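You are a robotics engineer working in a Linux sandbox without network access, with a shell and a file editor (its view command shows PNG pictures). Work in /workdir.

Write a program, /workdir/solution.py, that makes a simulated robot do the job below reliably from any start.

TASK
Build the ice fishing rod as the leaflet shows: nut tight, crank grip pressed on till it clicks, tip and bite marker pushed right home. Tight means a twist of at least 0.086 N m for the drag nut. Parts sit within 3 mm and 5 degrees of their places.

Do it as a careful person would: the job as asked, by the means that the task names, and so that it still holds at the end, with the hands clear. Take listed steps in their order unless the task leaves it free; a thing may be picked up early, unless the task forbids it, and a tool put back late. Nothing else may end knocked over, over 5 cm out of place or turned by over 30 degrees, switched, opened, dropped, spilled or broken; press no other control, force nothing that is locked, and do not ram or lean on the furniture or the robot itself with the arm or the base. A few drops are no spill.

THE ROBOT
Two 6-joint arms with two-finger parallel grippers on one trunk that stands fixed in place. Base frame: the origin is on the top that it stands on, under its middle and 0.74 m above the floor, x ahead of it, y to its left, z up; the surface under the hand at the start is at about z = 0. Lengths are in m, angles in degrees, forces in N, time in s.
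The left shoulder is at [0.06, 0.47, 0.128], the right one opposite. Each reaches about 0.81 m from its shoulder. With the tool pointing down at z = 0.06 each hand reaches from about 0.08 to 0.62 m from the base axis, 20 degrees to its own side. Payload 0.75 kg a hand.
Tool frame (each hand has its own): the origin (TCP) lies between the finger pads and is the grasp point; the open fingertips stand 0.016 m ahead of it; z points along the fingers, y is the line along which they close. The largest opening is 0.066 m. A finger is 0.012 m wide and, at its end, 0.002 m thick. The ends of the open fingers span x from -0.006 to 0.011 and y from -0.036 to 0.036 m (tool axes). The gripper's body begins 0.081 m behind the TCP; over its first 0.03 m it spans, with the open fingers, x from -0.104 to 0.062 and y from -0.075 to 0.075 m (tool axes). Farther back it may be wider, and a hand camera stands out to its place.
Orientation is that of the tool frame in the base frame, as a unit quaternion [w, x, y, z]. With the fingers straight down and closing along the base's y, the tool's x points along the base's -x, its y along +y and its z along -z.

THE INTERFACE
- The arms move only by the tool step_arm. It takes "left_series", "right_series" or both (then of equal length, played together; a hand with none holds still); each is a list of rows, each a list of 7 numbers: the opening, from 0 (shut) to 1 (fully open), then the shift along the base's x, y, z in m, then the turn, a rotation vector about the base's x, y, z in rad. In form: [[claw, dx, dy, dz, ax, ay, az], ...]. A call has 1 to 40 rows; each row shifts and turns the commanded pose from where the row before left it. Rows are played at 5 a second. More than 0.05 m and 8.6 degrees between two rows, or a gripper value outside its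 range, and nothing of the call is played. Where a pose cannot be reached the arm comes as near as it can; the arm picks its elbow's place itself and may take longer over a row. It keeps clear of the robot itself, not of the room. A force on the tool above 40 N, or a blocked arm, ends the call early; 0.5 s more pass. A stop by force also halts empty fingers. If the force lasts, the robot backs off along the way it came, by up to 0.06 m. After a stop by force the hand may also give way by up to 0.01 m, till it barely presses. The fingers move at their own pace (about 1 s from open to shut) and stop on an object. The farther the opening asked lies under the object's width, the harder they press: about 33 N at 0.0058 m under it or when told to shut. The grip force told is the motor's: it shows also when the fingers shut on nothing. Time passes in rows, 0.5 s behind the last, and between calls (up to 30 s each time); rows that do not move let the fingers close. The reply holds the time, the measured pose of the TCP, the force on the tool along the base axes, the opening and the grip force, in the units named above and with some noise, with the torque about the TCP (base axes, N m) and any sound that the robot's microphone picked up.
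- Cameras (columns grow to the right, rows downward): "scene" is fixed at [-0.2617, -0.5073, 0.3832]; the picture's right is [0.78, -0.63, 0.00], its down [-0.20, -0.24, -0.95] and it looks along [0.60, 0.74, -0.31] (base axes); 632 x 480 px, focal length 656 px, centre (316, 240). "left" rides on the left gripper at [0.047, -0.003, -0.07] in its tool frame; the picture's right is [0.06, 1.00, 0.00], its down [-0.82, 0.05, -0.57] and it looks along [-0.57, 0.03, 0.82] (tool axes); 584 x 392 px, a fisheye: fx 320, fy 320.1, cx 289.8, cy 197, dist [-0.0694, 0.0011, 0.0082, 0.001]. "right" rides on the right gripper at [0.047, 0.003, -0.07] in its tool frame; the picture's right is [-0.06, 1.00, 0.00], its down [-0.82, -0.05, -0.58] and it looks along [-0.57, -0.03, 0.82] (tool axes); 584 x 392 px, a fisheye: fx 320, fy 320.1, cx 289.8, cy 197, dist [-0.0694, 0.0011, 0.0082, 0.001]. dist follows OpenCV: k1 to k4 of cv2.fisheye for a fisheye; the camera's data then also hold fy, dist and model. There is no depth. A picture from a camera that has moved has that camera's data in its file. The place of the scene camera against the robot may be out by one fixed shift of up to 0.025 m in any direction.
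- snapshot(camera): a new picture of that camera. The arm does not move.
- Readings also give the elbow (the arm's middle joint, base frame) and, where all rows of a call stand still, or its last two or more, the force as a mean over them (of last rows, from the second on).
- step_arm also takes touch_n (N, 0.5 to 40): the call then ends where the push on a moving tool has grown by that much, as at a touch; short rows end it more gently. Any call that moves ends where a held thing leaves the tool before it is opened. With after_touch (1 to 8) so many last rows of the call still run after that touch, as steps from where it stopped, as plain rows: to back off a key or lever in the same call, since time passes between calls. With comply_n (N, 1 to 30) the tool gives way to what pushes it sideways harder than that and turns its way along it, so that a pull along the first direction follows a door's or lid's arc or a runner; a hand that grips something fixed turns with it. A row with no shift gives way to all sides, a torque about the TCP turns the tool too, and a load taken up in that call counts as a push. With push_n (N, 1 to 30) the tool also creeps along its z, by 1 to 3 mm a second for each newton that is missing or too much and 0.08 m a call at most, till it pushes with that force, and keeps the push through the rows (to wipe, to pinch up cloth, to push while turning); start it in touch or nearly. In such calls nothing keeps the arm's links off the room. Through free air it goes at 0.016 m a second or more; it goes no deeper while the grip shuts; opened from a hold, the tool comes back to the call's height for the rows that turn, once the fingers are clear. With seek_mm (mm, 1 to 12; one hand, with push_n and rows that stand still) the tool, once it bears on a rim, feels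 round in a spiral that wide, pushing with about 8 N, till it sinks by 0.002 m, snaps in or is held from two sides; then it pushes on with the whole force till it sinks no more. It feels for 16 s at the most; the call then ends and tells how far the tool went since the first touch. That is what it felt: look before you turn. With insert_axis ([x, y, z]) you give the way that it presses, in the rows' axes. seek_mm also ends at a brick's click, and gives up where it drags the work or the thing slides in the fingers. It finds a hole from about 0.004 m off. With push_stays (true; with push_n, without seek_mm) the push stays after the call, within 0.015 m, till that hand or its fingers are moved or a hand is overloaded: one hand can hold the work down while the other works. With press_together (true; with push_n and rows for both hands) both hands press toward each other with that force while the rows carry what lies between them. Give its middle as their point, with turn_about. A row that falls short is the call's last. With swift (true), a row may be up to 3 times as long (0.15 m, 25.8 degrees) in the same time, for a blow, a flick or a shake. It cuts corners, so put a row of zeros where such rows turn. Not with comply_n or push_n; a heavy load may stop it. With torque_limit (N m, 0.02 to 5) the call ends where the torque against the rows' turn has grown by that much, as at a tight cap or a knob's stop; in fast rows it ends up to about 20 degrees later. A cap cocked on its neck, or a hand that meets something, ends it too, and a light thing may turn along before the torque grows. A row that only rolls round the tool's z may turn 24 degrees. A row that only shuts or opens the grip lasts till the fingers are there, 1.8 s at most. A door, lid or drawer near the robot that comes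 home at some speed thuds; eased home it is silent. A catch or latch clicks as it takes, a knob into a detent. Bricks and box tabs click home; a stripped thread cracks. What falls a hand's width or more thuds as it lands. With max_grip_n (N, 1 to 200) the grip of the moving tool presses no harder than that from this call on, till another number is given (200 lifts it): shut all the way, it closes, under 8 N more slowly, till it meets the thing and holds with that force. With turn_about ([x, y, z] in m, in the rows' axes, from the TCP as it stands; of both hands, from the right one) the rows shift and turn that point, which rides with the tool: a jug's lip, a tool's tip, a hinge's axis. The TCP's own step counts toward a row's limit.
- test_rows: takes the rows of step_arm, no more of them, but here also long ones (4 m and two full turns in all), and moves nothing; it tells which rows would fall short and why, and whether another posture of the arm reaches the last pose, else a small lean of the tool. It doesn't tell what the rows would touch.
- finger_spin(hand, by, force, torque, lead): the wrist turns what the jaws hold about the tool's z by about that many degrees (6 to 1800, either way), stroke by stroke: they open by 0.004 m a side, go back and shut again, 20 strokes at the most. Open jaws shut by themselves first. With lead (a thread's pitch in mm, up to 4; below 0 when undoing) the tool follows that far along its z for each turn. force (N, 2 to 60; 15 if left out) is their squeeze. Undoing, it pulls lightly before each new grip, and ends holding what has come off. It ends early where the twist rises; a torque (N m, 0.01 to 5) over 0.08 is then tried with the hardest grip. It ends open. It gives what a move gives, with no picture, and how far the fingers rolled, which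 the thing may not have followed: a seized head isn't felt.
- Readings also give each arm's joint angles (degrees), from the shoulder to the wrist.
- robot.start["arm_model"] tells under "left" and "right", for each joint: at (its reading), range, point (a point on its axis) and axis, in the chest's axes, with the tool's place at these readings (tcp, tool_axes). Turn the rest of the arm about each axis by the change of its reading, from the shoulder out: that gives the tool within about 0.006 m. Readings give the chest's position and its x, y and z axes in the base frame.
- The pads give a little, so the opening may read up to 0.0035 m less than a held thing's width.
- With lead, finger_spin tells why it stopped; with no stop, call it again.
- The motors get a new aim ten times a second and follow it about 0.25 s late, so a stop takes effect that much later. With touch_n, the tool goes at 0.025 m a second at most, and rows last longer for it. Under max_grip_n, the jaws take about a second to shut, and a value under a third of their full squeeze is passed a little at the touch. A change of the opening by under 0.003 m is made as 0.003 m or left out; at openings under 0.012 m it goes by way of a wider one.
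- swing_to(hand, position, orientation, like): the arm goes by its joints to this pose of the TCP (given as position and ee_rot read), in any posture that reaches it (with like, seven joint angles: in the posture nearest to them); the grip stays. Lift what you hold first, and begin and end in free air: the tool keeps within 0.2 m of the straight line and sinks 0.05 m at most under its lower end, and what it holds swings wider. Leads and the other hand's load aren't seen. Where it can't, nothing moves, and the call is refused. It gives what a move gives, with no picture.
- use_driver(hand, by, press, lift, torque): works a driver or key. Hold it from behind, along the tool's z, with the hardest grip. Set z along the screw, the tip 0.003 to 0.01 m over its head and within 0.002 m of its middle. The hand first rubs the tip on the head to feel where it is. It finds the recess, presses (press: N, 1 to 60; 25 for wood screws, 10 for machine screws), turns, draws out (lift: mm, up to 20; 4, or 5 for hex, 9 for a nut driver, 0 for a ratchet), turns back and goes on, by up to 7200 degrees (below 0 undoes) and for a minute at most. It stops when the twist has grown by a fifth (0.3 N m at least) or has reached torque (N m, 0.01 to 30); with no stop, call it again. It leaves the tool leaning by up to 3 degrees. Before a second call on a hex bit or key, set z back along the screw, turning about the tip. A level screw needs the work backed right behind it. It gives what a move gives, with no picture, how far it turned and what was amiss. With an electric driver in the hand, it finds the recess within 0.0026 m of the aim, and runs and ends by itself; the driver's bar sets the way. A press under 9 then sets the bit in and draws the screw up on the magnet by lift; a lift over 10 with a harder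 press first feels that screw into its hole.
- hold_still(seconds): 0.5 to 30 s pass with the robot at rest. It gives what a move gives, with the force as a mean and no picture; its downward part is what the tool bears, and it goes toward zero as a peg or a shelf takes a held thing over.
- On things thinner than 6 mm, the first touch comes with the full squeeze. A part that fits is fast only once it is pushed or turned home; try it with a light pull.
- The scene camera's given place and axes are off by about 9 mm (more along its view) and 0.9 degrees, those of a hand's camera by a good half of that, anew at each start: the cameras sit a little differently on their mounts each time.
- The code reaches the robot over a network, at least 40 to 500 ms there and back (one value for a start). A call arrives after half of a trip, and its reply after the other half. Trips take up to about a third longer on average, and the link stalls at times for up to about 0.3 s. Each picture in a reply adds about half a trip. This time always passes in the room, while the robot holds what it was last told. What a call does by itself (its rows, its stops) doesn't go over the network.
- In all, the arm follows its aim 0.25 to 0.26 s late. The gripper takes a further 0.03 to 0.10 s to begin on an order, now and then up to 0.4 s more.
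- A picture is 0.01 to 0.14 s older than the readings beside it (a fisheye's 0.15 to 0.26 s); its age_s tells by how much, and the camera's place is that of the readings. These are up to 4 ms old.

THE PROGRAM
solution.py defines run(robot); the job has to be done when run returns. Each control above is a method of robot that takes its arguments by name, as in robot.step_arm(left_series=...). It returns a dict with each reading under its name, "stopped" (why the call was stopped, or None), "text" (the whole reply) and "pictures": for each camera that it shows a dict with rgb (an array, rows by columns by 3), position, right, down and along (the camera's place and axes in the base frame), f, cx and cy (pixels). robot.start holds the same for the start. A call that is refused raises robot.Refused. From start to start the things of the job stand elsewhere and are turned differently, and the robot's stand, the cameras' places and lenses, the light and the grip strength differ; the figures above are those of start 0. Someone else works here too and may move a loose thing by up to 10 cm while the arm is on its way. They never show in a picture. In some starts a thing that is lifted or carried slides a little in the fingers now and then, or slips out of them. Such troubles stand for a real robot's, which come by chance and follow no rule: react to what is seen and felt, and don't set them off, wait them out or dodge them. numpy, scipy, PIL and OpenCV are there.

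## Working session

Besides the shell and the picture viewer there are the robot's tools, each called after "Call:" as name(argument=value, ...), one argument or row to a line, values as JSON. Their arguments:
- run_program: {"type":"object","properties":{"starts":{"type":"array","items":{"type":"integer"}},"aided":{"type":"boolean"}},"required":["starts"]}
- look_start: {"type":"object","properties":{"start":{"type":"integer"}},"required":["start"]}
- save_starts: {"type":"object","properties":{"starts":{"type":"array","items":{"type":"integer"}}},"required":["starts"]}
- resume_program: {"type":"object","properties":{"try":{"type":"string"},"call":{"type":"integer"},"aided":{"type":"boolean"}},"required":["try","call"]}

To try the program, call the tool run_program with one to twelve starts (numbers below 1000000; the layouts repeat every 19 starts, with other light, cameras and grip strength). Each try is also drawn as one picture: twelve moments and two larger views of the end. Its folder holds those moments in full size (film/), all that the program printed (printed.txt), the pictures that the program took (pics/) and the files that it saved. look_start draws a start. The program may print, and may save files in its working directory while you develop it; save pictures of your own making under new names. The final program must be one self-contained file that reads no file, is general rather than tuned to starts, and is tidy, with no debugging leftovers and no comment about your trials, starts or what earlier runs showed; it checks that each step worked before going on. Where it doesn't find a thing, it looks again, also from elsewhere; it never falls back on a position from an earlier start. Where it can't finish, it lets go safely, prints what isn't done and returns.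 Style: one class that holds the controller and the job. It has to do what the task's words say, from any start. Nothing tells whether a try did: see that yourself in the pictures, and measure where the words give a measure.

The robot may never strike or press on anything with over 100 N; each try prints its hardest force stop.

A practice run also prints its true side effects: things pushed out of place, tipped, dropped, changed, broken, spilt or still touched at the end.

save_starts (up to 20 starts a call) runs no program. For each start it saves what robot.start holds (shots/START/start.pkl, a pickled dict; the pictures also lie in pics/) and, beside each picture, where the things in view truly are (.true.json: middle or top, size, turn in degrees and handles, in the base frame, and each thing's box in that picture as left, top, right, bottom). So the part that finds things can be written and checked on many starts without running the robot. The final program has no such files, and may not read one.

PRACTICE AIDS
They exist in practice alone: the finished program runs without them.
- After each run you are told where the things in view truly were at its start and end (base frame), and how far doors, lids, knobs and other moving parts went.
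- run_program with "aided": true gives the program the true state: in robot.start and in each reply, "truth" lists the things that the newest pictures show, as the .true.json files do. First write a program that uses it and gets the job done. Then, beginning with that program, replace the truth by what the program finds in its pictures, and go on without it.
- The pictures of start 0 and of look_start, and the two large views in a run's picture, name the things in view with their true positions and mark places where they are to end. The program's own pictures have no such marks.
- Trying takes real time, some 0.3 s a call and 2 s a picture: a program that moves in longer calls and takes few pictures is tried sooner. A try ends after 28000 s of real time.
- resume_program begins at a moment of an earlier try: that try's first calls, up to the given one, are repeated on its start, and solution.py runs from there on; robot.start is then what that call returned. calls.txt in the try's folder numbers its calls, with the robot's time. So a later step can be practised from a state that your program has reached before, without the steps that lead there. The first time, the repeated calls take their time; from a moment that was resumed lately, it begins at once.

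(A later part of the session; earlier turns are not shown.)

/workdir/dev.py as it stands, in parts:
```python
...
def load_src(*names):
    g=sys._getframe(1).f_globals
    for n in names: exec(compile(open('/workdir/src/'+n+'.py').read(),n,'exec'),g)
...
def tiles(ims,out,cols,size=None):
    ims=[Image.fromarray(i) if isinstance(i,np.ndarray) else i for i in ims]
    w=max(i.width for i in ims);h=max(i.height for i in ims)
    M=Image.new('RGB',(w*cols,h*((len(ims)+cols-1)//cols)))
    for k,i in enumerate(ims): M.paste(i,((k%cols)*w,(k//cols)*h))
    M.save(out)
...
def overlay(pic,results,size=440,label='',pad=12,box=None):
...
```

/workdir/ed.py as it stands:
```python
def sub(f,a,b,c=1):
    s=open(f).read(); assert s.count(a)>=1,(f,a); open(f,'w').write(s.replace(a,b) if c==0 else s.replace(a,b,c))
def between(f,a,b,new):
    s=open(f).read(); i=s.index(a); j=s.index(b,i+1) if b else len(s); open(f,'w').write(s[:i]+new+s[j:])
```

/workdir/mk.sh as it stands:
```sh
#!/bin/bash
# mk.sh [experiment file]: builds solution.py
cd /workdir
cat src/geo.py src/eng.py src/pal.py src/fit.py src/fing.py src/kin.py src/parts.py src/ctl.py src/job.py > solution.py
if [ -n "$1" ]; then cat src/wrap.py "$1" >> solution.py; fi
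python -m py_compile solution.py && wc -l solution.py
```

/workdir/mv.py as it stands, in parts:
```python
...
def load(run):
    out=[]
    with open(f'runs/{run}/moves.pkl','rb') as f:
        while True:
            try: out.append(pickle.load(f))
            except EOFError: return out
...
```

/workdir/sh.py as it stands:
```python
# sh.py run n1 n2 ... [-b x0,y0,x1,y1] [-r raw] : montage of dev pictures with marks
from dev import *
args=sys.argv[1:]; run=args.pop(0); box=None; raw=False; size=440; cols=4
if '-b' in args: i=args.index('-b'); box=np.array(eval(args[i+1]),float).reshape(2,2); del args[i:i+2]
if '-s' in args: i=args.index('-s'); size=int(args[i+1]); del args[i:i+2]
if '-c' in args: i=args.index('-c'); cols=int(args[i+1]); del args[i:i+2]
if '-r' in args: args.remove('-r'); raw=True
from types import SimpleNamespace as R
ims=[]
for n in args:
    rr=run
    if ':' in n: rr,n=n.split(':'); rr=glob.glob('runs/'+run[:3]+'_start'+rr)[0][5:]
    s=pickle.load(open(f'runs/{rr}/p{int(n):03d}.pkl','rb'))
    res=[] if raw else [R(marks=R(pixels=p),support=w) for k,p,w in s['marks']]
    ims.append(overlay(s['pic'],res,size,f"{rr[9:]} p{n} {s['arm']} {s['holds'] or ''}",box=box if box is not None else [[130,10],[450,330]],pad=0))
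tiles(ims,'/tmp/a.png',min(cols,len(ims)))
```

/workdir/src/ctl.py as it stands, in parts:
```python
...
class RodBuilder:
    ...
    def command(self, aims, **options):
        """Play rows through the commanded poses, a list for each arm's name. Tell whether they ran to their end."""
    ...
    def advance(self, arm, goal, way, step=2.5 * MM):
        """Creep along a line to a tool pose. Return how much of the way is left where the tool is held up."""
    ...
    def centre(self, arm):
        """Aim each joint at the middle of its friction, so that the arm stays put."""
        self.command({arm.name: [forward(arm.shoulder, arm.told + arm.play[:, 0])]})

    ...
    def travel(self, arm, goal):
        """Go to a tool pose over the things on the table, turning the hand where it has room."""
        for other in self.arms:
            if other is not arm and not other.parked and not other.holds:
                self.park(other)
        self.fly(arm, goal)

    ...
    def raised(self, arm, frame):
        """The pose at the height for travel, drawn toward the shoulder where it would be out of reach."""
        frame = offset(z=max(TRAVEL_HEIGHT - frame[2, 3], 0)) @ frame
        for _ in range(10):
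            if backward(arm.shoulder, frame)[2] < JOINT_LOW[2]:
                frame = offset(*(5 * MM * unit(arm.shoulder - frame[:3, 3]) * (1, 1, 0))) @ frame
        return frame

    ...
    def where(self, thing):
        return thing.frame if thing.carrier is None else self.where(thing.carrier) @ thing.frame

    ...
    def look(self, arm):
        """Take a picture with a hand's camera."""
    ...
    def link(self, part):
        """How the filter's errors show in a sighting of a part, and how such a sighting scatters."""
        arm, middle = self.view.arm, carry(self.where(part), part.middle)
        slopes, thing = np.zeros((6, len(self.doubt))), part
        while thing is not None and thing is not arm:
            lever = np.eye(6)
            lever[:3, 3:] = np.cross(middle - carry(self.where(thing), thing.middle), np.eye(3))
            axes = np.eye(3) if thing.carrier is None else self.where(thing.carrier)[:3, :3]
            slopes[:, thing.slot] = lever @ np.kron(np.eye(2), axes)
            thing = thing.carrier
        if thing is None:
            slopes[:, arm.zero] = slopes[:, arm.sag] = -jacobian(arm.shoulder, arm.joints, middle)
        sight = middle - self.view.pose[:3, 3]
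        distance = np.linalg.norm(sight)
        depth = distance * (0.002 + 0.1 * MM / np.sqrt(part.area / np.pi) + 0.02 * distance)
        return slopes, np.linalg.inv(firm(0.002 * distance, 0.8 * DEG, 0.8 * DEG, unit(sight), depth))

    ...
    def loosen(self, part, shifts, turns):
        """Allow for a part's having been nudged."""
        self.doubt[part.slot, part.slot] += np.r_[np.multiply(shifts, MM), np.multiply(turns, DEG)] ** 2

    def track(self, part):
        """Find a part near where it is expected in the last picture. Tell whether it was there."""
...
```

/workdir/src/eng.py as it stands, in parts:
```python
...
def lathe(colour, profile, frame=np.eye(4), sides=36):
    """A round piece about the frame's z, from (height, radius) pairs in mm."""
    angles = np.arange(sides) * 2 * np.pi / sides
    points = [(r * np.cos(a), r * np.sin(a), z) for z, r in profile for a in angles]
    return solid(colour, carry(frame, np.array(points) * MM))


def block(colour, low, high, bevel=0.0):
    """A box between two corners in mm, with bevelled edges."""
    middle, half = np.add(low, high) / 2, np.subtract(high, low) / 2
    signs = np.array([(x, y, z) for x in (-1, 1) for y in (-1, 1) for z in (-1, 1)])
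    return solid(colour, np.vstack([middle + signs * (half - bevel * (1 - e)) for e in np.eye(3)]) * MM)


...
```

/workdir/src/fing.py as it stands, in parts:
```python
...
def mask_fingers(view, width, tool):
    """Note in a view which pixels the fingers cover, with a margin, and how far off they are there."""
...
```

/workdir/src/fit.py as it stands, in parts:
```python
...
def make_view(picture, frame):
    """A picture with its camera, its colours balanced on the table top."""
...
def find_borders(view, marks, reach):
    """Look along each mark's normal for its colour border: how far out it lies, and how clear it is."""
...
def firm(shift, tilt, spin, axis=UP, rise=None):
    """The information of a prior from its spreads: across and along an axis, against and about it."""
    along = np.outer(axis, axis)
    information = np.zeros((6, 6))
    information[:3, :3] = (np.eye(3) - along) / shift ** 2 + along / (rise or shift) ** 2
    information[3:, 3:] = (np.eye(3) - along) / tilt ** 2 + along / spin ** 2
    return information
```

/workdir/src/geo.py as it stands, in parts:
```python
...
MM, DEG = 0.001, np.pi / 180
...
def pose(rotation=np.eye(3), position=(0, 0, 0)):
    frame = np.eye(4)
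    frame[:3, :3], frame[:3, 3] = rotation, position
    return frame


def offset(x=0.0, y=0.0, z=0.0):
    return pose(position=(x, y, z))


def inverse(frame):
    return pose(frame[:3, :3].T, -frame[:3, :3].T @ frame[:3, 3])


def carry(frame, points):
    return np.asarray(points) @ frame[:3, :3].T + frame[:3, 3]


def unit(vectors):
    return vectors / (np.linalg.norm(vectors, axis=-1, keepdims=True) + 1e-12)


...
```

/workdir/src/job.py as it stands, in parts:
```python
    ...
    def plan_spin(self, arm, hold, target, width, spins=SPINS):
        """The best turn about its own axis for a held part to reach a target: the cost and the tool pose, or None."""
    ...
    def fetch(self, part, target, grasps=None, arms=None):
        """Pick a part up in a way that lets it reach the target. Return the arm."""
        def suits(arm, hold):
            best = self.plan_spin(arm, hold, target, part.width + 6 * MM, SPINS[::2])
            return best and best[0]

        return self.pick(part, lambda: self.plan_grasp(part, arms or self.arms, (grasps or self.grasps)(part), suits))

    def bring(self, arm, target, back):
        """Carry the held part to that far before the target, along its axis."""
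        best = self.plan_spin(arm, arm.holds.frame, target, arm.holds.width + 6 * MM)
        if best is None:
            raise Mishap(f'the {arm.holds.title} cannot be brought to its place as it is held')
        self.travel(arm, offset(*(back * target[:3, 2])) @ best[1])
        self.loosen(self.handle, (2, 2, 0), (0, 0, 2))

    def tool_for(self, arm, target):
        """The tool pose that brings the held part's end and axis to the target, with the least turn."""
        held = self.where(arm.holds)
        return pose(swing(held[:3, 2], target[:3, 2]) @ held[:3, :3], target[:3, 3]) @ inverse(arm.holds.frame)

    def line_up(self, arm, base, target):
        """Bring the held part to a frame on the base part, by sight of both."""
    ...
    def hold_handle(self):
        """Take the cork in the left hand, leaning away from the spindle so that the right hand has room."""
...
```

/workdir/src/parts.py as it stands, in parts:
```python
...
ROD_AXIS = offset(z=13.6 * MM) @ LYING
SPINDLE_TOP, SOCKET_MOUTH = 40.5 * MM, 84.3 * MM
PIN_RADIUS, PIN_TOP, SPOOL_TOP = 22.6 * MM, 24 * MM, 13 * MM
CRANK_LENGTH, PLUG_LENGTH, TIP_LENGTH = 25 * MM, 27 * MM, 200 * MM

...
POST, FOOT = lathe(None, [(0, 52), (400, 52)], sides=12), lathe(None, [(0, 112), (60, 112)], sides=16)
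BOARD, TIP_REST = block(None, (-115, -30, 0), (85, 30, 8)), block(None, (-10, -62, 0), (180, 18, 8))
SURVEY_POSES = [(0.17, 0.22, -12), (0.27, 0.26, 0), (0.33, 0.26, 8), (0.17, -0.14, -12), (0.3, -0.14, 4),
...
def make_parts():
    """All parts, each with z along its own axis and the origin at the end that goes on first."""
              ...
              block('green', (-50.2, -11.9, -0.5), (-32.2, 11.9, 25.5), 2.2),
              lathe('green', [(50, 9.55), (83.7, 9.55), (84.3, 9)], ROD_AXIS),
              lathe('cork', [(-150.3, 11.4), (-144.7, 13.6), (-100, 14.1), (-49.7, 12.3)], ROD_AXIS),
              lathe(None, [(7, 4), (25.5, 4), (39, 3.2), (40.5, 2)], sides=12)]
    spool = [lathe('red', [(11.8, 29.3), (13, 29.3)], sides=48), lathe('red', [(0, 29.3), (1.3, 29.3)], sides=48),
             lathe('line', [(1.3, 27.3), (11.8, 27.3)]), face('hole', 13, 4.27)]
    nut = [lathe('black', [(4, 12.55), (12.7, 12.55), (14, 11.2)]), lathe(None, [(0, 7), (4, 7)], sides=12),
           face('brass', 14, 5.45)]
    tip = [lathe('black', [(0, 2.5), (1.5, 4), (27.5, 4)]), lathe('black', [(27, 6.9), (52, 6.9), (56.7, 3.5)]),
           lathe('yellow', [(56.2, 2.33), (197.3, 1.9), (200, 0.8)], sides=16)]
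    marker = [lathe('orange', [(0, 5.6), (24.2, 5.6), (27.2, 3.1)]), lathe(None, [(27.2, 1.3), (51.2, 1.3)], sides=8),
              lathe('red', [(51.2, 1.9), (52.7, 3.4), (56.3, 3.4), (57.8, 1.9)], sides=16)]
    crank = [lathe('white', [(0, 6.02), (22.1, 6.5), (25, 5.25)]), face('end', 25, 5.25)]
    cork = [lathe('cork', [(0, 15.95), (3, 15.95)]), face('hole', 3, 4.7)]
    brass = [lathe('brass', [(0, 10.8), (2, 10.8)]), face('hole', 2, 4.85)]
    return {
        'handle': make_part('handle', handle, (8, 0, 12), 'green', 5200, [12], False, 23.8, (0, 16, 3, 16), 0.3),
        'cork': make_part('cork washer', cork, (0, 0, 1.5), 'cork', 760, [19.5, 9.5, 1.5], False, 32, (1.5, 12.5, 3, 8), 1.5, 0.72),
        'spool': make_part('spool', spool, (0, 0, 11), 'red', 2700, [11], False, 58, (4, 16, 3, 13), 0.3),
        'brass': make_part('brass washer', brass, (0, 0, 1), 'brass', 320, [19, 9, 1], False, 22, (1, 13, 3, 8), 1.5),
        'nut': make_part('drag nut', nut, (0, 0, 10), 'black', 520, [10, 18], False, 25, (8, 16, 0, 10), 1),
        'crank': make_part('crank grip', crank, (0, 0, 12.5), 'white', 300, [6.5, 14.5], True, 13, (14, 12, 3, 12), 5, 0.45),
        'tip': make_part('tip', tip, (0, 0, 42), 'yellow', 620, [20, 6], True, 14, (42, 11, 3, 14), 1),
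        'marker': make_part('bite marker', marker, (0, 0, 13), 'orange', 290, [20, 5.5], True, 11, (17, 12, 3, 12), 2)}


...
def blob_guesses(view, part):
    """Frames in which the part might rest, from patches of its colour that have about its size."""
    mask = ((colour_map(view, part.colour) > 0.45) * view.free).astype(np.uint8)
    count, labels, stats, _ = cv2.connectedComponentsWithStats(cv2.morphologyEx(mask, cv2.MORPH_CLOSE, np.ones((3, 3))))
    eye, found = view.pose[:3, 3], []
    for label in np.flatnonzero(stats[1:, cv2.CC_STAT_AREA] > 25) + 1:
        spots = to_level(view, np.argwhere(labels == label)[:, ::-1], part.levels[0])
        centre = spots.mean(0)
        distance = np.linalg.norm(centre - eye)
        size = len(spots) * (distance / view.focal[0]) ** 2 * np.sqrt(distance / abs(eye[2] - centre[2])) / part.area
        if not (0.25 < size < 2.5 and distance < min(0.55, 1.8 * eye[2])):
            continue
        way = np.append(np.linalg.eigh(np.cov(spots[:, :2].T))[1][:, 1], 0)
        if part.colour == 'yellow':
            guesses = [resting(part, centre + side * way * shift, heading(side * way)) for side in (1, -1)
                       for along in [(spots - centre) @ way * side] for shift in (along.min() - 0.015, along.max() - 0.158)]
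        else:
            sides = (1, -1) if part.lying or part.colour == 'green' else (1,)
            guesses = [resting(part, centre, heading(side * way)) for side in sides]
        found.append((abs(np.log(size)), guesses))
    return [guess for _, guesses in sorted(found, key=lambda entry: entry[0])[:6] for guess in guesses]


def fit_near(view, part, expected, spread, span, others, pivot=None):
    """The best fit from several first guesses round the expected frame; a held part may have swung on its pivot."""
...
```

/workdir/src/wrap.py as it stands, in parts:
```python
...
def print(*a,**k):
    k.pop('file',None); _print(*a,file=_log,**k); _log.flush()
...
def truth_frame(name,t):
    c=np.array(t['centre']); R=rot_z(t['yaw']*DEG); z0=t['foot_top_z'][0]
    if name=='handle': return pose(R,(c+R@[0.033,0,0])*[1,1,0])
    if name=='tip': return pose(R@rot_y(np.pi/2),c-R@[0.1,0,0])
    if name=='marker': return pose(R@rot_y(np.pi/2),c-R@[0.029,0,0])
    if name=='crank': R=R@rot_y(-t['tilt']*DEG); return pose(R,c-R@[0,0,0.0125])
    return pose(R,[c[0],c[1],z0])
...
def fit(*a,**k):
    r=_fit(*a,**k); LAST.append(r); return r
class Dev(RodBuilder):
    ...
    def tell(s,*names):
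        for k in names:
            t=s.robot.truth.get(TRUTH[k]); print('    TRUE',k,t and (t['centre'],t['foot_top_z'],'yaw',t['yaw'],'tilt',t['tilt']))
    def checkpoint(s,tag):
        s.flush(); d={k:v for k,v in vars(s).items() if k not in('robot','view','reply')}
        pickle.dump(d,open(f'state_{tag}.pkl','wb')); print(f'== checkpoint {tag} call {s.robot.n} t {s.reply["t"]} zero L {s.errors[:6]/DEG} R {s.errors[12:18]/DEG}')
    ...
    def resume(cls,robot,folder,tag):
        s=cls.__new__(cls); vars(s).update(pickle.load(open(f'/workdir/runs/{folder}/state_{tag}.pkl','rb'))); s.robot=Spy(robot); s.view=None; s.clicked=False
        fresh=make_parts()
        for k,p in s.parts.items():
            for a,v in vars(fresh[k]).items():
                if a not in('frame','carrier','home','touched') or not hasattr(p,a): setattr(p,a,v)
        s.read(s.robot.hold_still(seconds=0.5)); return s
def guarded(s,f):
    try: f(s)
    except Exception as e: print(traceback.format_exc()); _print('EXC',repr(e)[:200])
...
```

View /tmp/a.png

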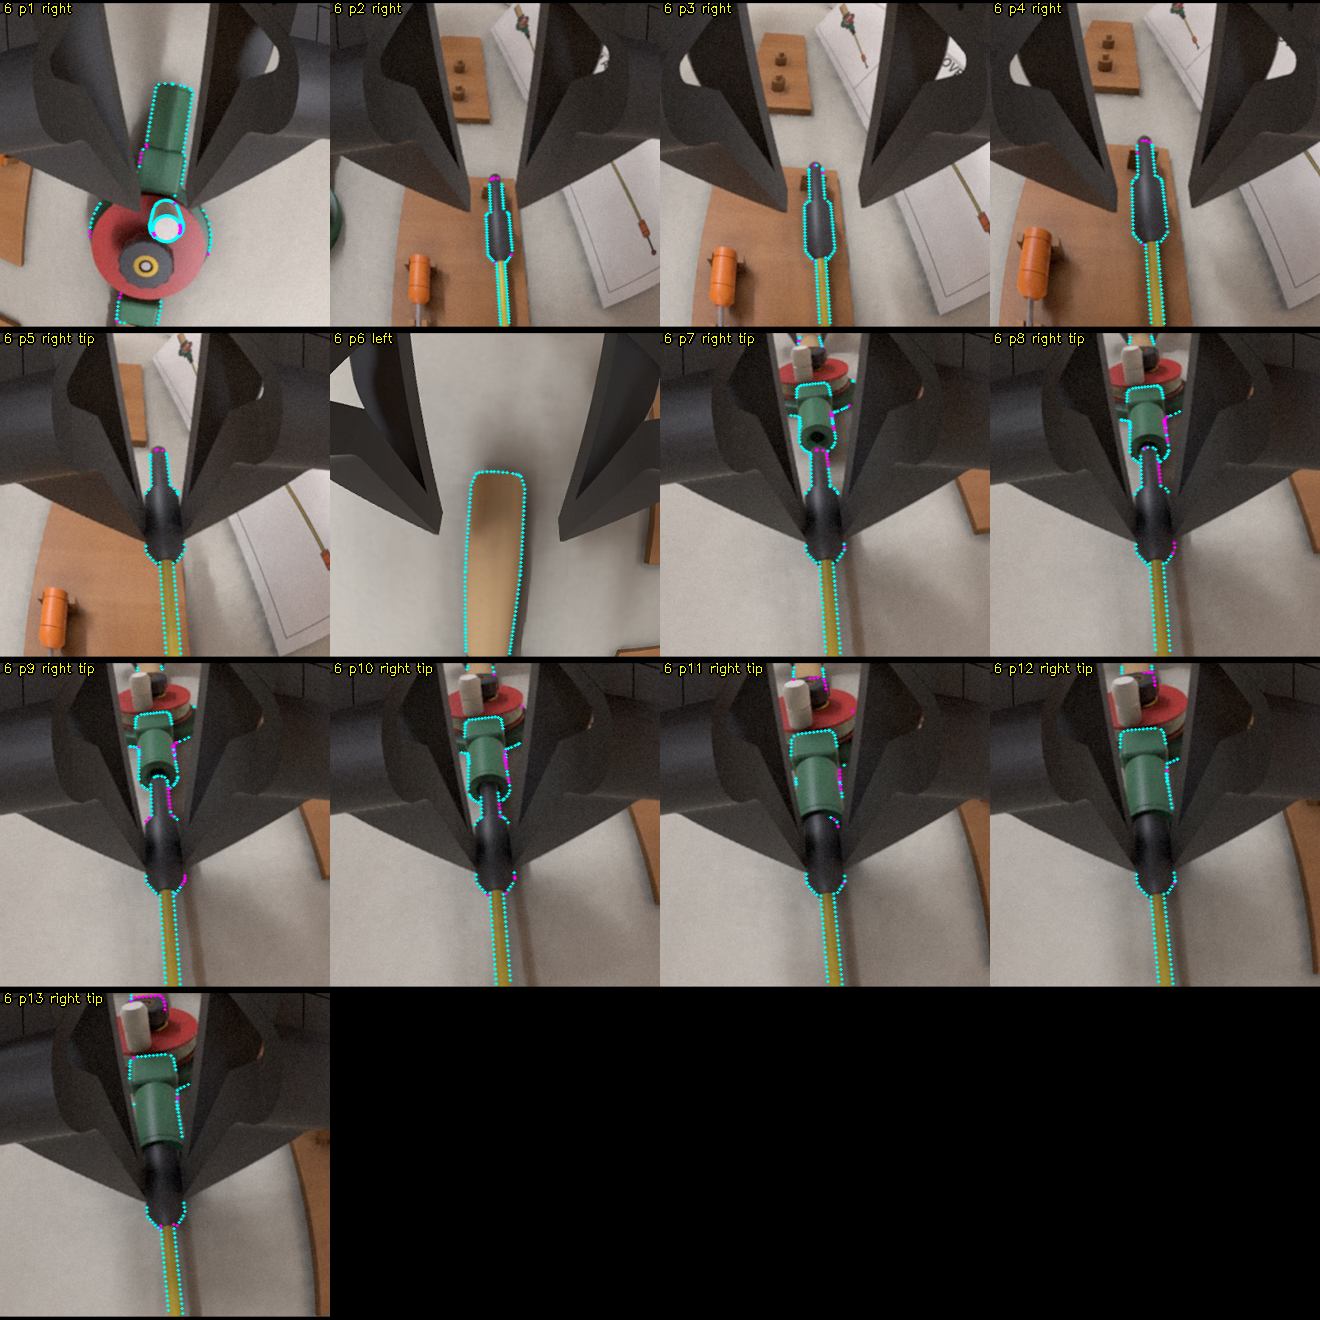

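```bash
cd /workdir && grep -h heard runs/022_start6/log.txt | head; python sh.py 022_start6 3 4 5 -s 660 -c 2 -b 200,20,400,270 && python - <<'E'
import json
for t in json.load(open('/workdir/shots/6/pics/000_scene.true.json')) if isinstance(json.load(open('/workdir/shots/6/pics/000_scene.true.json')),list) else json.load(open('/workdir/shots/6/pics/000_scene.true.json'))['things']:
    if any(k in t['name'] for k in ('tip','marker','handle')): print(t)
E
```

```text
{'name': 'rod handle', 'centre': [0.215, 0.297, 0.02], 'size': [0.234, 0.07, 0.04], 'yaw': -87.0, 'tilt': 0, 'foot_top_z': [0.0, 0.041], 'box': [262, 307, 356, 446]}
{'name': 'yellow rod tip', 'centre': [0.447, -0.056, 0.02], 'size': [0.2, 0.014, 0.014], 'yaw': -94.0, 'tilt': 9, 'foot_top_z': [0.012, 0.028], 'box': [248, 182, 310, 230]}
{'name': 'bite marker', 'centre': [0.404, -0.042, 0.02], 'size': [0.058, 0.011, 0.011], 'yaw': -94.0, 'tilt': 0, 'foot_top_z': [0.015, 0.026], 'box': [289, 204, 310, 222]}
```

View /tmp/a.png

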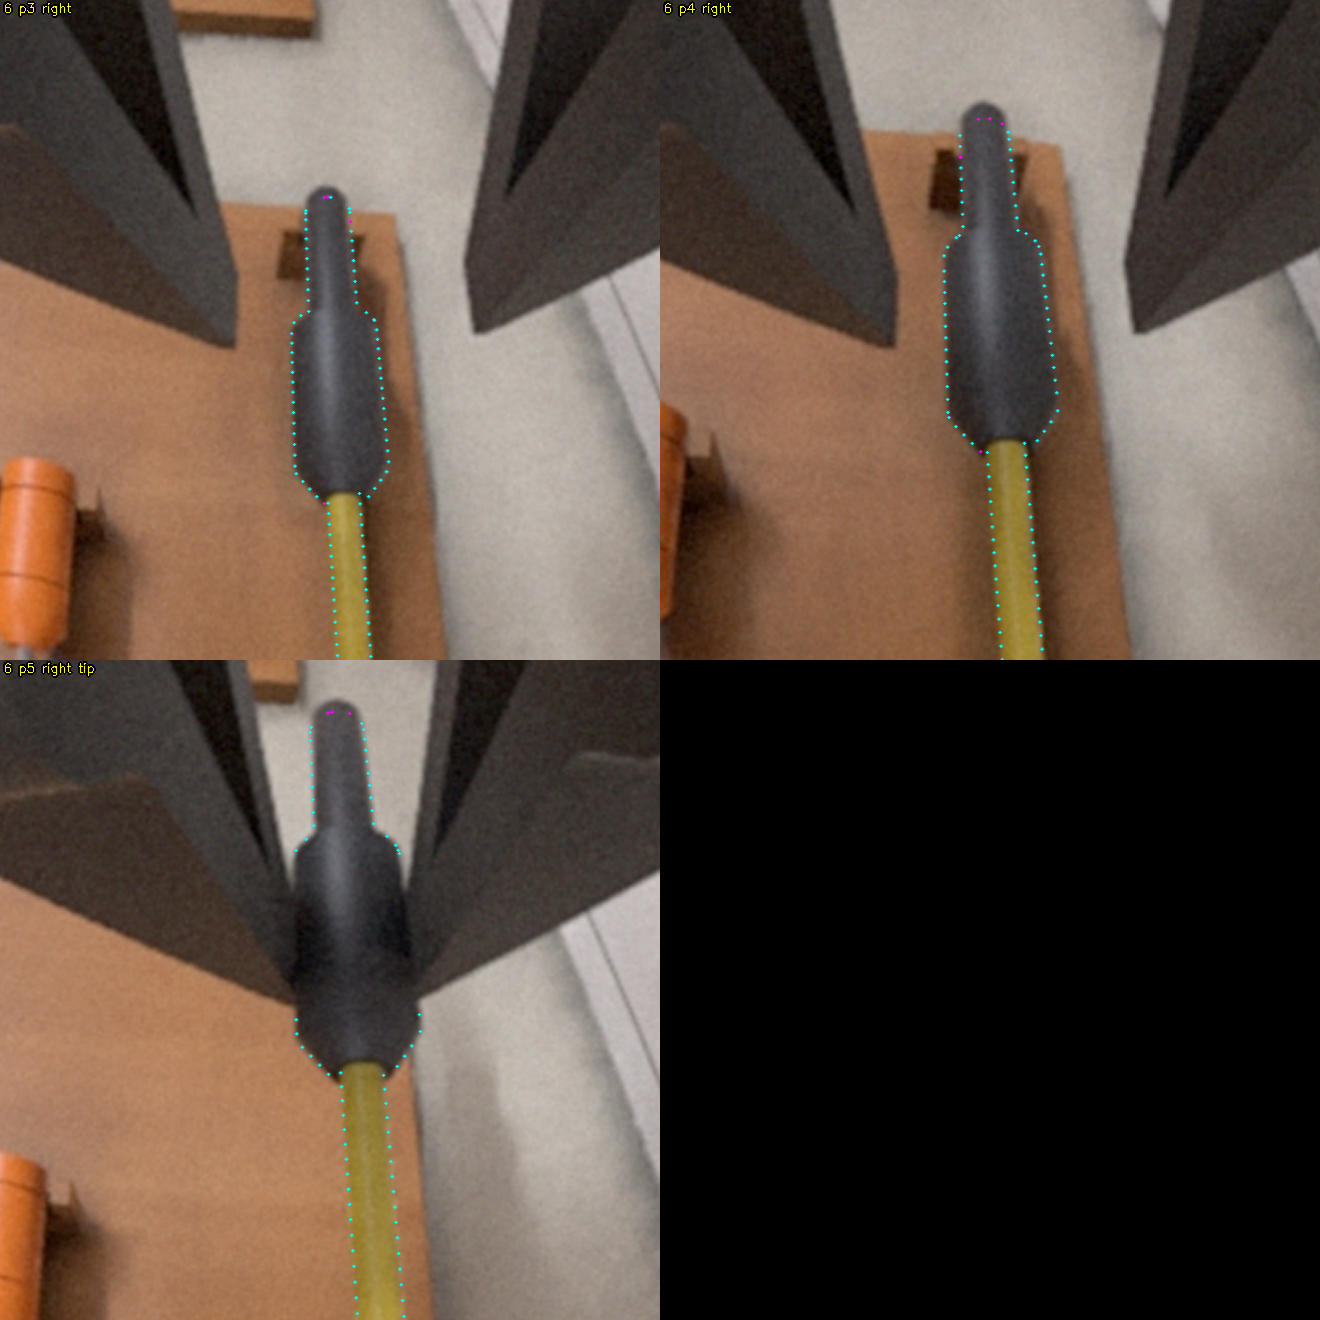

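```bash
cd /workdir && cat > shp2.py <<'E'
from dev import *
load_src('geo','eng','pal','fit','fing','kin','parts')
P=make_parts(); name=sys.argv[1]; items=[]
for f in sorted(glob.glob('runs/018*/p0*.pkl')+glob.glob('runs/02[2-9]*/p0*.pkl')):
    s=pickle.load(open(f,'rb'))
    if name not in s['frames'] or s['holds'] or s['frames'][name][2,3]<0.017: continue
    v=make_view(s['pic'],s['tool']@s['mount']); mask_fingers(v,s['width'],s['tool']); fr=s['frames'][name]
    d=np.linalg.norm(carry(fr,P[name].middle)-v.pose[:3,3])
    if d>0.3: continue
    r=fit_near(v,P[name],fr,np.linalg.inv(firm(0.004,0.3*DEG,3*DEG,rise=0.0007)),20,[])
    if r.score>0.7 and r.seen>0.4: items.append(Record(s=s,v=v,fr=r.frame,prior=fr,name=f[5:8]+f[14:-4],d=d,seen=r.seen))
print([(it.name,round(it.d,2),round(it.seen,2)) for it in items])
if name=='tip':
    p=np.array([-2.5,2.5,4,6.9,52,56.7,3.5,2.33,1.9,198.]); D=[.4,.5,.08,.08,.3,.3,.2,.06,.06,.8]
    def model(p): return [lathe('black',[(p[0],p[1]),(p[0]+1.5,p[2]),(27.5,p[2])]),lathe('black',[(27,p[3]),(p[4],p[3]),(p[5],p[6])]),lathe('yellow',[(p[5]-0.5,p[7]),(p[9]-2,p[8]),(p[9],1)],sides=16)]
else:
    p=np.array([5.6,24.2,27.2,3.1,51.2,57.8,3.4]); D=[.08,.3,.3,.2,.4,.4,.1]
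    def model(p): return [lathe('orange',[(0,p[0]),(p[1],p[0]),(p[2],p[3])]),lathe(None,[(27.2,1.3),(p[4],1.3)],sides=8),lathe('red',[(p[4],1.9),(p[4]+1.5,p[6]),(p[5]-1.5,p[6]),(p[5],1.9)],sides=16)]
F=firm(0.004,0.3*DEG,3*DEG,rise=0.0007)
def run(p,keep=False):
    m=Record(solids=model(p),middle=P[name].middle); tot=0
    for it in items:
        r=fit(it.v,m,it.fr,it.prior,F,(),(3,2)); g,c=find_borders(it.v,r.marks,3); tot+=np.mean(c*np.exp(-0.5*(g/0.6)**2))/it.d
        if keep: it.fr=r.frame; it.r=r
    return tot/sum(1/it.d for it in items)
for rep in range(2):
    for k,d in enumerate(D):
        js=np.arange(-3,4); sc=np.array([run(p+np.eye(len(p))[k]*d*j) for j in js]); q=np.polyfit(js,sc,2); j=np.clip(-q[1]/2/q[0],-3,3) if q[0]<0 else js[sc.argmax()]
        p[k]+=d*j; run(p,True)
    print(p,run(p))
tiles([overlay(it.s['pic'],[it.r],330,f'{it.name} {it.r.score:.2f}') for it in sorted(items,key=lambda i:i.d)[:8]],'/tmp/a.png',4)
E
export OMP_NUM_THREADS=1; python shp2.py marker & python shp2.py tip; wait
```

```text
[('0180/p010', np.float64(0.3), 0.69), ('0180/p017', np.float64(0.3), 0.71), ('0180/p018', np.float64(0.29), 0.73), ('0182/p007', np.float64(0.29), 0.88), ('0182/p014', np.float64(0.17), 0.61), ('0182/p028', np.float64(0.16), 0.41), ('0182/p042', np.float64(0.17), 0.63), ('0182/p043', np.float64(0.19), 0.41), ('0182/p053', np.float64(0.22), 0.5), ('0182/p056', np.float64(0.19), 0.49), ('0185/p029', np.float64(0.17), 0.42), ('0185/p038', np.float64(0.18), 0.55), ('0185/p050', np.float64(0.19), 0.51), ('0186/p022', np.float64(0.2), 0.44), ('0186/p023', np.float64(0.25), 1.0), ('0186/p024', np.float64(0.23), 0.9), ('0186/p025', np.float64(0.22), 0.65), ('0186/p052', np.float64(0.2), 0.56), ('0226/p002', np.float64(0.15), 0.47), ('0226/p003', np.float64(0.13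), 0.44), ('0226/p004', np.float64(0.11), 0.44)]
[ -3.7     2.314   3.947   6.782  51.917  56.784   3.432   2.254   1.764 199.6  ] 0.7738312580647023
[ -3.549   2.234   3.927   6.782  52.204  56.906   3.403   2.26    1.774 198.628] 0.7680810908412061
[('0180/p010', np.float64(0.29), 1.0), ('0181/p009', np.float64(0.26), 0.97), ('0182/p007', np.float64(0.28), 1.0), ('0182/p014', np.float64(0.16), 0.79), ('0182/p023', np.float64(0.23), 0.78), ('0182/p024', np.float64(0.22), 0.68), ('0182/p028', np.float64(0.13), 0.8), ('0182/p042', np.float64(0.15), 0.96), ('0182/p053', np.float64(0.18), 0.77), ('0182/p054', np.float64(0.17), 0.44), ('0182/p056', np.float64(0.16), 0.68), ('0185/p016', np.float64(0.22), 0.79), ('0185/p029', np.float64(0.15), 0.43), ('0185/p038', np.float64(0.16), 1.0), ('0185/p039', np.float64(0.14), 1.0), ('0185/p040', np.float64(0.13), 1.0), ('0185/p041', np.float64(0.13), 1.0), ('0185/p042', np.float64(0.13), 1.0), ('0185/p043', np.float64(0.13), 1.0), ('0185/p044', np.float64(0.13), 1.0), ('0185/p045', np.float64(0.13), 1.0), ('0185/p046', np.float64(0.13), 1.0), ('0185/p049', np.float64(0.16), 1.0), ('0185/p050', np.float64(0.16), 0.78), ('0186/p022', np.float64(0.18), 0.62), ('0186/p023', np.float64(0.27), 1.0), ('0186/p024', np.float64(0.25), 1.0), ('0186/p025', np.float64(0.24), 0.86), ('0186/p030', np.float64(0.16), 0.84), ('0186/p031', np.float64(0.16), 0.78), ('0186/p040', np.float64(0.17), 0.5), ('0186/p041', np.float64(0.15), 0.77), ('0186/p042', np.float64(0.13), 0.78), ('0186/p043', np.float64(0.13), 0.76), ('0186/p044', np.float64(0.13), 0.76), ('0186/p045', np.float64(0.13), 0.76), ('0186/p046', np.float64(0.13), 0.75), ('0186/p047', np.float64(0.14), 0.8), ('0186/p048', np.float64(0.13), 0.74), ('0186/p051', np.float64(0.17), 1.0), ('0226/p002',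 np.float64(0.14), 0.78), ('0226/p003', np.float64(0.12), 0.78), ('0226/p004', np.float64(0.1), 0.76)]
[ 5.36  24.19  27.029  2.979 50.909 57.634  3.385] 0.7967972601578539
[ 5.409 24.048 26.993  2.961 50.778 57.574  3.386] 0.8027805573637266
```

```bash
cd /workdir && python - <<'E'
from ed import *
between('src/parts.py',"    tip = [lathe(","    crank = [",'''    tip = [lathe('black', [(0, 2.4), (1.3, 3.95), (30.5, 3.95)]), lathe('black', [(30.2, 6.8), (55.2, 6.8), (60, 3.4)]),
           lathe('yellow', [(59.5, 2.26), (199, 1.8), (200.5, 1)], sides=16)]
    marker = [lathe('orange', [(0, 5.45), (24.1, 5.45), (27, 3)]), lathe(None, [(27, 1.3), (51, 1.3)], sides=8),
              lathe('red', [(50.9, 1.9), (52.4, 3.4), (56.2, 3.4), (57.7, 1.9)], sides=16)]
''')
sub('src/parts.py',"25 * MM, 27 * MM, 200 * MM","25 * MM, 30 * MM, 200 * MM")
sub('src/parts.py',"tip, (0, 0, 42), 'yellow', 620, [20, 6], True, 14, (42, 11, 3, 14), 1)","tip, (0, 0, 45), 'yellow', 620, [20, 6], True, 14, (44, 11, 3, 14), 0.5)")
sub('src/parts.py',"along.max() - 0.158","along.max() - 0.155")
sub('src/parts.py',"block(None, (-10, -62, 0), (180, 18, 8))","block(None, (-7, -62, 0), (183, 18, 8))")
sub('src/ctl.py',"""        return slopes, np.linalg.inv(firm(0.002 * distance, 0.8 * DEG, 0.8 * DEG, unit(sight), depth))""",
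"""        return slopes, np.linalg.inv(firm(0.002 * distance, (2.5 if part.lying else 0.8) * DEG, 0.8 * DEG, unit(sight), depth))""")
E
cat > exp/e11.py <<'E'
def rel(s,arm,base,seat): 
    h=inverse(s.where(base)@seat)@s.where(arm.holds); return f"at {h[:3,3]/MM} ax {h[:2,2]/DEG} F {s.reply[arm.name+'_force']} L {s.reply['left_force']} R at {s.right.frame[:3,3]/MM} L at {s.left.frame[:3,3]/MM} gap {np.linalg.norm((s.left.frame-s.right.frame)[:3,3])/MM:.1f}"
def job(s):
    arm=s.right; c,spool,h,tip=s.parts['crank'],s.parts['spool'],s.handle,s.parts['tip']
    tip.frame=tip.frame@offset(z=-3*MM)
    seat=offset(x=SOCKET_MOUTH-PLUG_LENGTH)@ROD_AXIS; mouth=seat@offset(z=PLUG_LENGTH)
    s.fetch(tip,h.frame@seat,arms=[arm]); s.tell('tip'); print(arm.joints/DEG)
    tool=s.plan_spin(arm,tip.frame,h.frame@seat@offset(z=0.045),0.02)[1]
    s.travel(arm,s.raised(arm,tool)@offset(0.03))
    s.hold_handle(); s.checkpoint('held')
    s.bring(arm,h.frame@seat,0.043)
    s.line_up(arm,h,mouth@offset(z=4*MM)); s.look(arm); s.track(tip); s.track(h); s.tell('tip','handle'); print(rel(s,arm,h,seat)); s.checkpoint('before')
    goal=s.tool_for(arm,h.frame@seat); way=-(h.frame@seat)[:3,2]
    print('left',s.advance(arm,goal,way)/MM,rel(s,arm,h,seat)); s.look(arm); s.track(tip); s.track(h); s.tell('tip','handle'); s.checkpoint('in')
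    for k in range(20):
        ok=s.command({'right':[offset(*(way*2.5*MM))@arm.aim]}); print(k,rel(s,arm,h,seat))
        if k%4==3 or not ok: s.look(arm); s.loosen(h,(2,2,0.3),(0.3,0.3,1)); s.track(tip); s.track(h); s.tell('tip','handle')
        if not ok: break
def run(robot): guarded(Dev.resume(robot,'022_start6','crank'),job)
E
sed -i "s/c-R@\[0.1,0,0\])/c-R@[0.1,0,0])/" src/wrap.py; ./mk.sh exp/e11.py
```

```text
1524 solution.py
```

Call:
resume_program(
  try="022_start6",
  call=418,
  aided=true,
)

```text
start 6: the program ran to its end; ended at 711 s after 79 calls; force stops 1, the hardest at 40 N; side effects: jig handle is still touched; jig tip is still touched; picture: runs/023_start6/film.png
truly, at the start (base frame, m): rod handle middle [0.215, 0.297, 0.02], turned -87.0 degrees; cork washer middle [0.435, 0.204, 0.02], turned -92.0 degrees; red line spool middle [0.216, 0.033, 0.012], turned -156.0 degrees; brass washer middle [0.433, 0.149, 0.019], turned -92.0 degrees; yellow rod tip middle [0.447, -0.056, 0.02], turned -94.0 degrees; bite marker middle [0.404, -0.042, 0.02], turned -94.0 degrees; drag nut middle [0.309, 0.257, 0.007], turned 119.0 degrees; crank grip middle [0.373, 0.342, 0.006], turned 108.0 degrees; ice fishing lure middle [0.63, -0.45, 0.006], turned -88.0 degrees; ice fishing lure middle [0.67, -0.37, 0.006], turned -101.0 degrees; woolly hat middle [0.62, 0.598, 0.093], turned -75.0 degrees; parts board middle [0.435, 0.219, 0.012], turned -92.0 degrees; leaflet middle [0.598, 0.159, 0.133], turned -86.0 degrees; cloudberry jar middle [0.68, -0.77, 0.053], turned -127.0 degrees
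truly, at the end (base frame, m): rod handle middle [0.314, 0.051, 0.02], turned -89.0 degrees; red line spool middle [0.315, 0.018, 0.023], turned -103.0 degrees; brass washer middle [0.315, 0.018, 0.026], turned 69.0 degrees; yellow rod tip middle [0.318, -0.135, 0.014], turned -89.0 degrees; bite marker middle [0.404, -0.042, 0.02], turned -94.0 degrees; drag nut middle [0.314, 0.018, 0.034], turned -2.0 degrees; crank grip middle [0.309, -0.004, 0.038], turned -100.0 degrees; tip rest middle [0.426, -0.04, 0.011], turned -94.0 degrees; parts board middle [0.435, 0.219, 0.012], turned -92.0 degrees; leaflet middle [0.598, 0.159, 0.133], turned -86.0 degrees
```

```bash
cd /workdir && R=$(ls runs | tail -1); cut -c1-220 runs/$R/log.txt
```

```text
  [4] p1 track tip ok 0.91/0.47 s1 err [ 0.5 -5.1  0. ] yaw 0.1
  [7] p2 track tip ok 0.88/0.45 s0 err [ 0.3 -5.2  0. ] yaw 0.0
  [11] p3 track tip ok 0.87/0.44 s1 err [ 0.4 -4.8  0. ] yaw -0.0
    before grip tip [ 3.  -0.7 10. ]
  [19] jaws right 0 -> 12.5 force 33.0
  [22] p4 track tip ok 0.88/0.36 s1 err [ 0.9 -4.7  0.2] yaw 0.2 in hand [ 3.9  0.  10.4] axis [56.7 -0.2 -8.2]
    TRUE tip ([0.447, -0.055, 0.05], [0.042, 0.059], 'yaw', -94.0, 'tilt', 10)
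[ 51.4  61.3  32.4  -3.7  74.2 -34.7]
  [26] p5 track handle ok 0.95/0.59 s0 err [-0.2 -5.4  0. ] yaw -0.1
  [33] jaws left 0 -> 26.0 force 32.9
== checkpoint held call 34 t 672.5 zero L [ 2.2 -0.3 -0.4 -6.4  1.3  0.2] R [ 1.5  0.   0.6 -4.1 -1.2 -0.1]
  [37] p6 track tip ok 0.87/0.35 s2 err [-0.3 -5.3  0.3] yaw 0.5 in hand [ 3.8  0.  10.9] axis [56.8  0.  -7.6]
  [37] p6 track handle ok 0.78/0.69 s1 err [-1.5 -7.   0. ] yaw 0.0
  [48] p7 track tip ok 0.82/0.35 s0 err [-0.2 -5.6 -0.9] yaw 0.9 in hand [ 3.6  0.  11.2] axis [56.8  0.1 -7.3]
  [48] p7 track handle ok 0.81/0.67 s0 err [-1.5 -6.4  0.1] yaw 0.0
  [51] p8 track tip ok 0.82/0.35 s1 err [ 0.1 -5.3 -1.6] yaw 0.7 in hand [ 3.5  0.  11.4] axis [56.9  0.2 -7. ]
  [51] p8 track handle ok 0.80/0.67 s0 err [-1.5 -6.6  0.1] yaw 0.1
    TRUE tip ([0.311, -0.174, 0.016], [0.007, 0.025], 'yaw', -90.0, 'tilt', 21)
    TRUE handle ([0.31, 0.048, 0.02], [0.0, 0.041], 'yaw', -89.0, 'tilt', 0)
at [-0.6 -0.1 33.4] ax [ 0.4 -0.4] F [9.6, 11.1, -3.9] L [-1.1, 1.6, 0.8] R at [ 312.1 -121.2   26. ] L at [308.1 145.5  21.5] gap 266.8
== checkpoint before call 51 t 687.4 zero L [ 2.2 -0.3 -0.5 -6.4  1.3  0.2] R [ 1.6  0.   0.6 -4.2 -1.2 -0.1]
left 0.3192119294021831 at [0.  0.4 0.3] ax [0.1 0. ] F [-9.2, -11.7, -0.4] L [-0.2, 0.9, -0.1] R at [312.4 -88.1  25.5] L at [307.7 145.4  21.5] gap 233.5
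  [67] p9 track tip ok 0.87/0.30 s0 err [ 0.4 -5.7 -1.3] yaw 0.1 in hand [ 3.5  0.  11.5] axis [56.9  0.2 -6.8]
  [67] p9 track handle ok 0.77/0.49 s1 err [-1.4 -6.2  0.1] yaw 0.1
    TRUE tip ([0.312, -0.14, 0.015], [0.006, 0.025], 'yaw', -89.0, 'tilt', 21)
    TRUE handle ([0.31, 0.048, 0.021], [0.0, 0.042], 'yaw', -89.0, 'tilt', 0)
== checkpoint in call 67 t 700.9 zero L [ 2.2 -0.3 -0.5 -6.4  1.3  0.2] R [ 1.5  0.   0.6 -4.2 -1.2 -0.1]
0 at [ 0.1  0.6 -2.4] ax [ 0.4 -0.1] F [-10.1, -13.2, 0.0] L [0.2, 1.2, -0.3] R at [312.4 -85.   25.3] L at [307.9 145.4  21.5] gap 230.5
1 at [ 0.7  2.2 -3.6] ax [0.2 0.1] F [-10.8, -16.2, -0.6] L [0.5, 2.5, 0.8] R at [314.1 -83.7  24.9] L at [309.  146.5  21.5] gap 230.4
2 at [ 0.9  2.9 -3.9] ax [0. 0.] F [-9.8, -19.5, -0.6] L [1.3, 4.8, -1.0] R at [314.7 -83.4  24.8] L at [309.5 146.9  21.6] gap 230.4
3 at [ 1.1  3.4 -4.3] ax [-0.1  0. ] F [-12.1, -22.7, 0.8] L [-0.1, 4.0, -0.6] R at [315.2 -83.   24.7] L at [309.8 147.3  21.4] gap 230.4
  [73] p10 track tip ok 0.87/0.26 s0 err [ 0.4 -5.1 -2.1] yaw 0.1 in hand [ 3.5  0.  11.6] axis [56.9  0.2 -6.7]
  [73] p10 track handle ok 0.81/0.44 s3 err [-0.5 -7.8  0.2] yaw 0.4
    TRUE tip ([0.315, -0.136, 0.015], [0.005, 0.024], 'yaw', -89.0, 'tilt', 20)
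    TRUE handle ([0.312, 0.05, 0.02], [0.0, 0.041], 'yaw', -89.0, 'tilt', 0)
4 at [ 2.1  0.9 -4.2] ax [-0.3 -0.3] F [-12.8, -24.4, 3.5] L [1.6, 5.2, 0.8] R at [315.9 -82.6  24.1] L at [310.4 147.8  21.3] gap 230.4
5 at [ 2.6  1.2 -4.5] ax [-0.7 -0.2] F [-13.7, -29.1, 4.4] L [0.1, 5.9, 2.8] R at [316.3 -82.2  23.8] L at [310.6 147.9  21.3] gap 230.1
6 at [ 2.8  1.6 -4.8] ax [-0.9 -0.3] F [-13.9, -31.9, 5.3] L [0.8, 7.8, 2.7] R at [316.6 -81.8  23.8] L at [310.8 148.1  21.3] gap 230.0
  [77] step_arm !! stopped in row 1 (right hand): the force on the tool passed its limit at 40 N (the readings are from after the stop); the commanded pose is now the measured one ['stops so far: 1, the hardest at 40 N',
7 at [ 3.3  2.6 -5.1] ax [-1.3 -0.2] F [-2.1, -2.7, -0.4] L [2.2, 0.4, 1.3] R at [317.7 -81.4  23.6] L at [311.  148.5  21.4] gap 230.0
  [78] hold_still !! None ['stops so far: 1, the hardest at 40 N']
  [79] p11 track tip ok 0.87/0.26 s1 err [-0.3 -4.8 -2.3] yaw 0.1 in hand [ 3.4  0.  11.6] axis [56.9  0.  -6.5]
  [79] p11 track handle ok 0.76/0.45 s0 err [-1.1 -7.5  0.1] yaw 0.6
    TRUE tip ([0.318, -0.135, 0.014], [0.005, 0.023], 'yaw', -89.0, 'tilt', 20)
    TRUE handle ([0.314, 0.051, 0.02], [0.0, 0.041], 'yaw', -89.0, 'tilt', 0)
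calls 79 pictures 11 t 711.1 cpu 2
```

```bash
cd /workdir && cat > exp/e12.py <<'E'
def rel(s): return f"F {s.reply['right_force']} L {s.reply['left_force']} R at {s.right.frame[:3,3]/MM} L at {s.left.frame[:3,3]/MM} gap {np.linalg.norm((s.left.frame-s.right.frame)[:3,3])/MM:.1f}"
def gap(s): return np.linalg.norm((s.left.frame-s.right.frame)[:3,3])/MM
def job(s):
    arm=s.right; h,tip=s.handle,s.parts['tip']; way=-h.frame[:3,0]
    def pull():
        g=gap(s)
        for k in range(16):
            ok=s.command({'right':[offset(*(-way*2*MM))@arm.aim]}); print(' pull',k,rel(s))
            if not ok or gap(s)>g+5: break
    for k in range(2): s.command({'right':[offset(*(way*2*MM))@arm.aim]}); print(k,rel(s))
    pull()
    for k in range(30):
        r,l=-np.dot(s.reply['right_force'],way),np.dot(s.reply['left_force'],way)
        if (r+l)/2>28 or max(np.linalg.norm(s.reply[n+'_force']) for n in('left','right'))>35: break
        a,sg=(s.right,1) if r<l+5 or r<22 else (s.left,-1)
        ok=s.command({a.name:[offset(*(way*sg*2*MM))@a.aim]}); print('push',a.name,rel(s))
        if not ok: break
    s.look(arm); s.tell('tip','handle')
    s.centre(s.left); s.centre(s.right); print('centred',rel(s))
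    pull()
def run(robot): guarded(Dev.resume(robot,'023_start6','in'),job)
E
./mk.sh exp/e12.py
```

```text
1526 solution.py
```

Call:
resume_program(
  try="023_start6",
  call=485,
  aided=true,
)

```text
start 6: the program ran to its end; ended at 733 s after 37 calls; force stops 0; side effects: jig handle is still touched; jig tip is still touched; picture: runs/024_start6/film.png
truly, at the start (base frame, m): rod handle middle [0.215, 0.297, 0.02], turned -87.0 degrees; cork washer middle [0.435, 0.204, 0.02], turned -92.0 degrees; red line spool middle [0.216, 0.033, 0.012], turned -156.0 degrees; brass washer middle [0.433, 0.149, 0.019], turned -92.0 degrees; yellow rod tip middle [0.447, -0.056, 0.02], turned -94.0 degrees; bite marker middle [0.404, -0.042, 0.02], turned -94.0 degrees; drag nut middle [0.309, 0.257, 0.007], turned 119.0 degrees; crank grip middle [0.373, 0.342, 0.006], turned 108.0 degrees; ice fishing lure middle [0.63, -0.45, 0.006], turned -88.0 degrees; ice fishing lure middle [0.67, -0.37, 0.006], turned -101.0 degrees; woolly hat middle [0.62, 0.598, 0.093], turned -75.0 degrees; parts board middle [0.435, 0.219, 0.012], turned -92.0 degrees; leaflet middle [0.598, 0.159, 0.133], turned -86.0 degrees; cloudberry jar middle [0.68, -0.77, 0.053], turned -127.0 degrees
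truly, at the end (base frame, m): rod handle middle [0.314, 0.051, 0.02], turned -88.0 degrees; red line spool middle [0.315, 0.017, 0.023], turned -103.0 degrees; brass washer middle [0.315, 0.017, 0.026], turned 69.0 degrees; yellow rod tip middle [0.319, -0.141, 0.014], turned -89.0 degrees; bite marker middle [0.404, -0.042, 0.02], turned -94.0 degrees; drag nut middle [0.315, 0.018, 0.034], turned -2.0 degrees; crank grip middle [0.31, -0.005, 0.038], turned -100.0 degrees; tip rest middle [0.426, -0.04, 0.011], turned -94.0 degrees; parts board middle [0.435, 0.219, 0.012], turned -92.0 degrees; leaflet middle [0.598, 0.159, 0.133], turned -86.0 degrees
```

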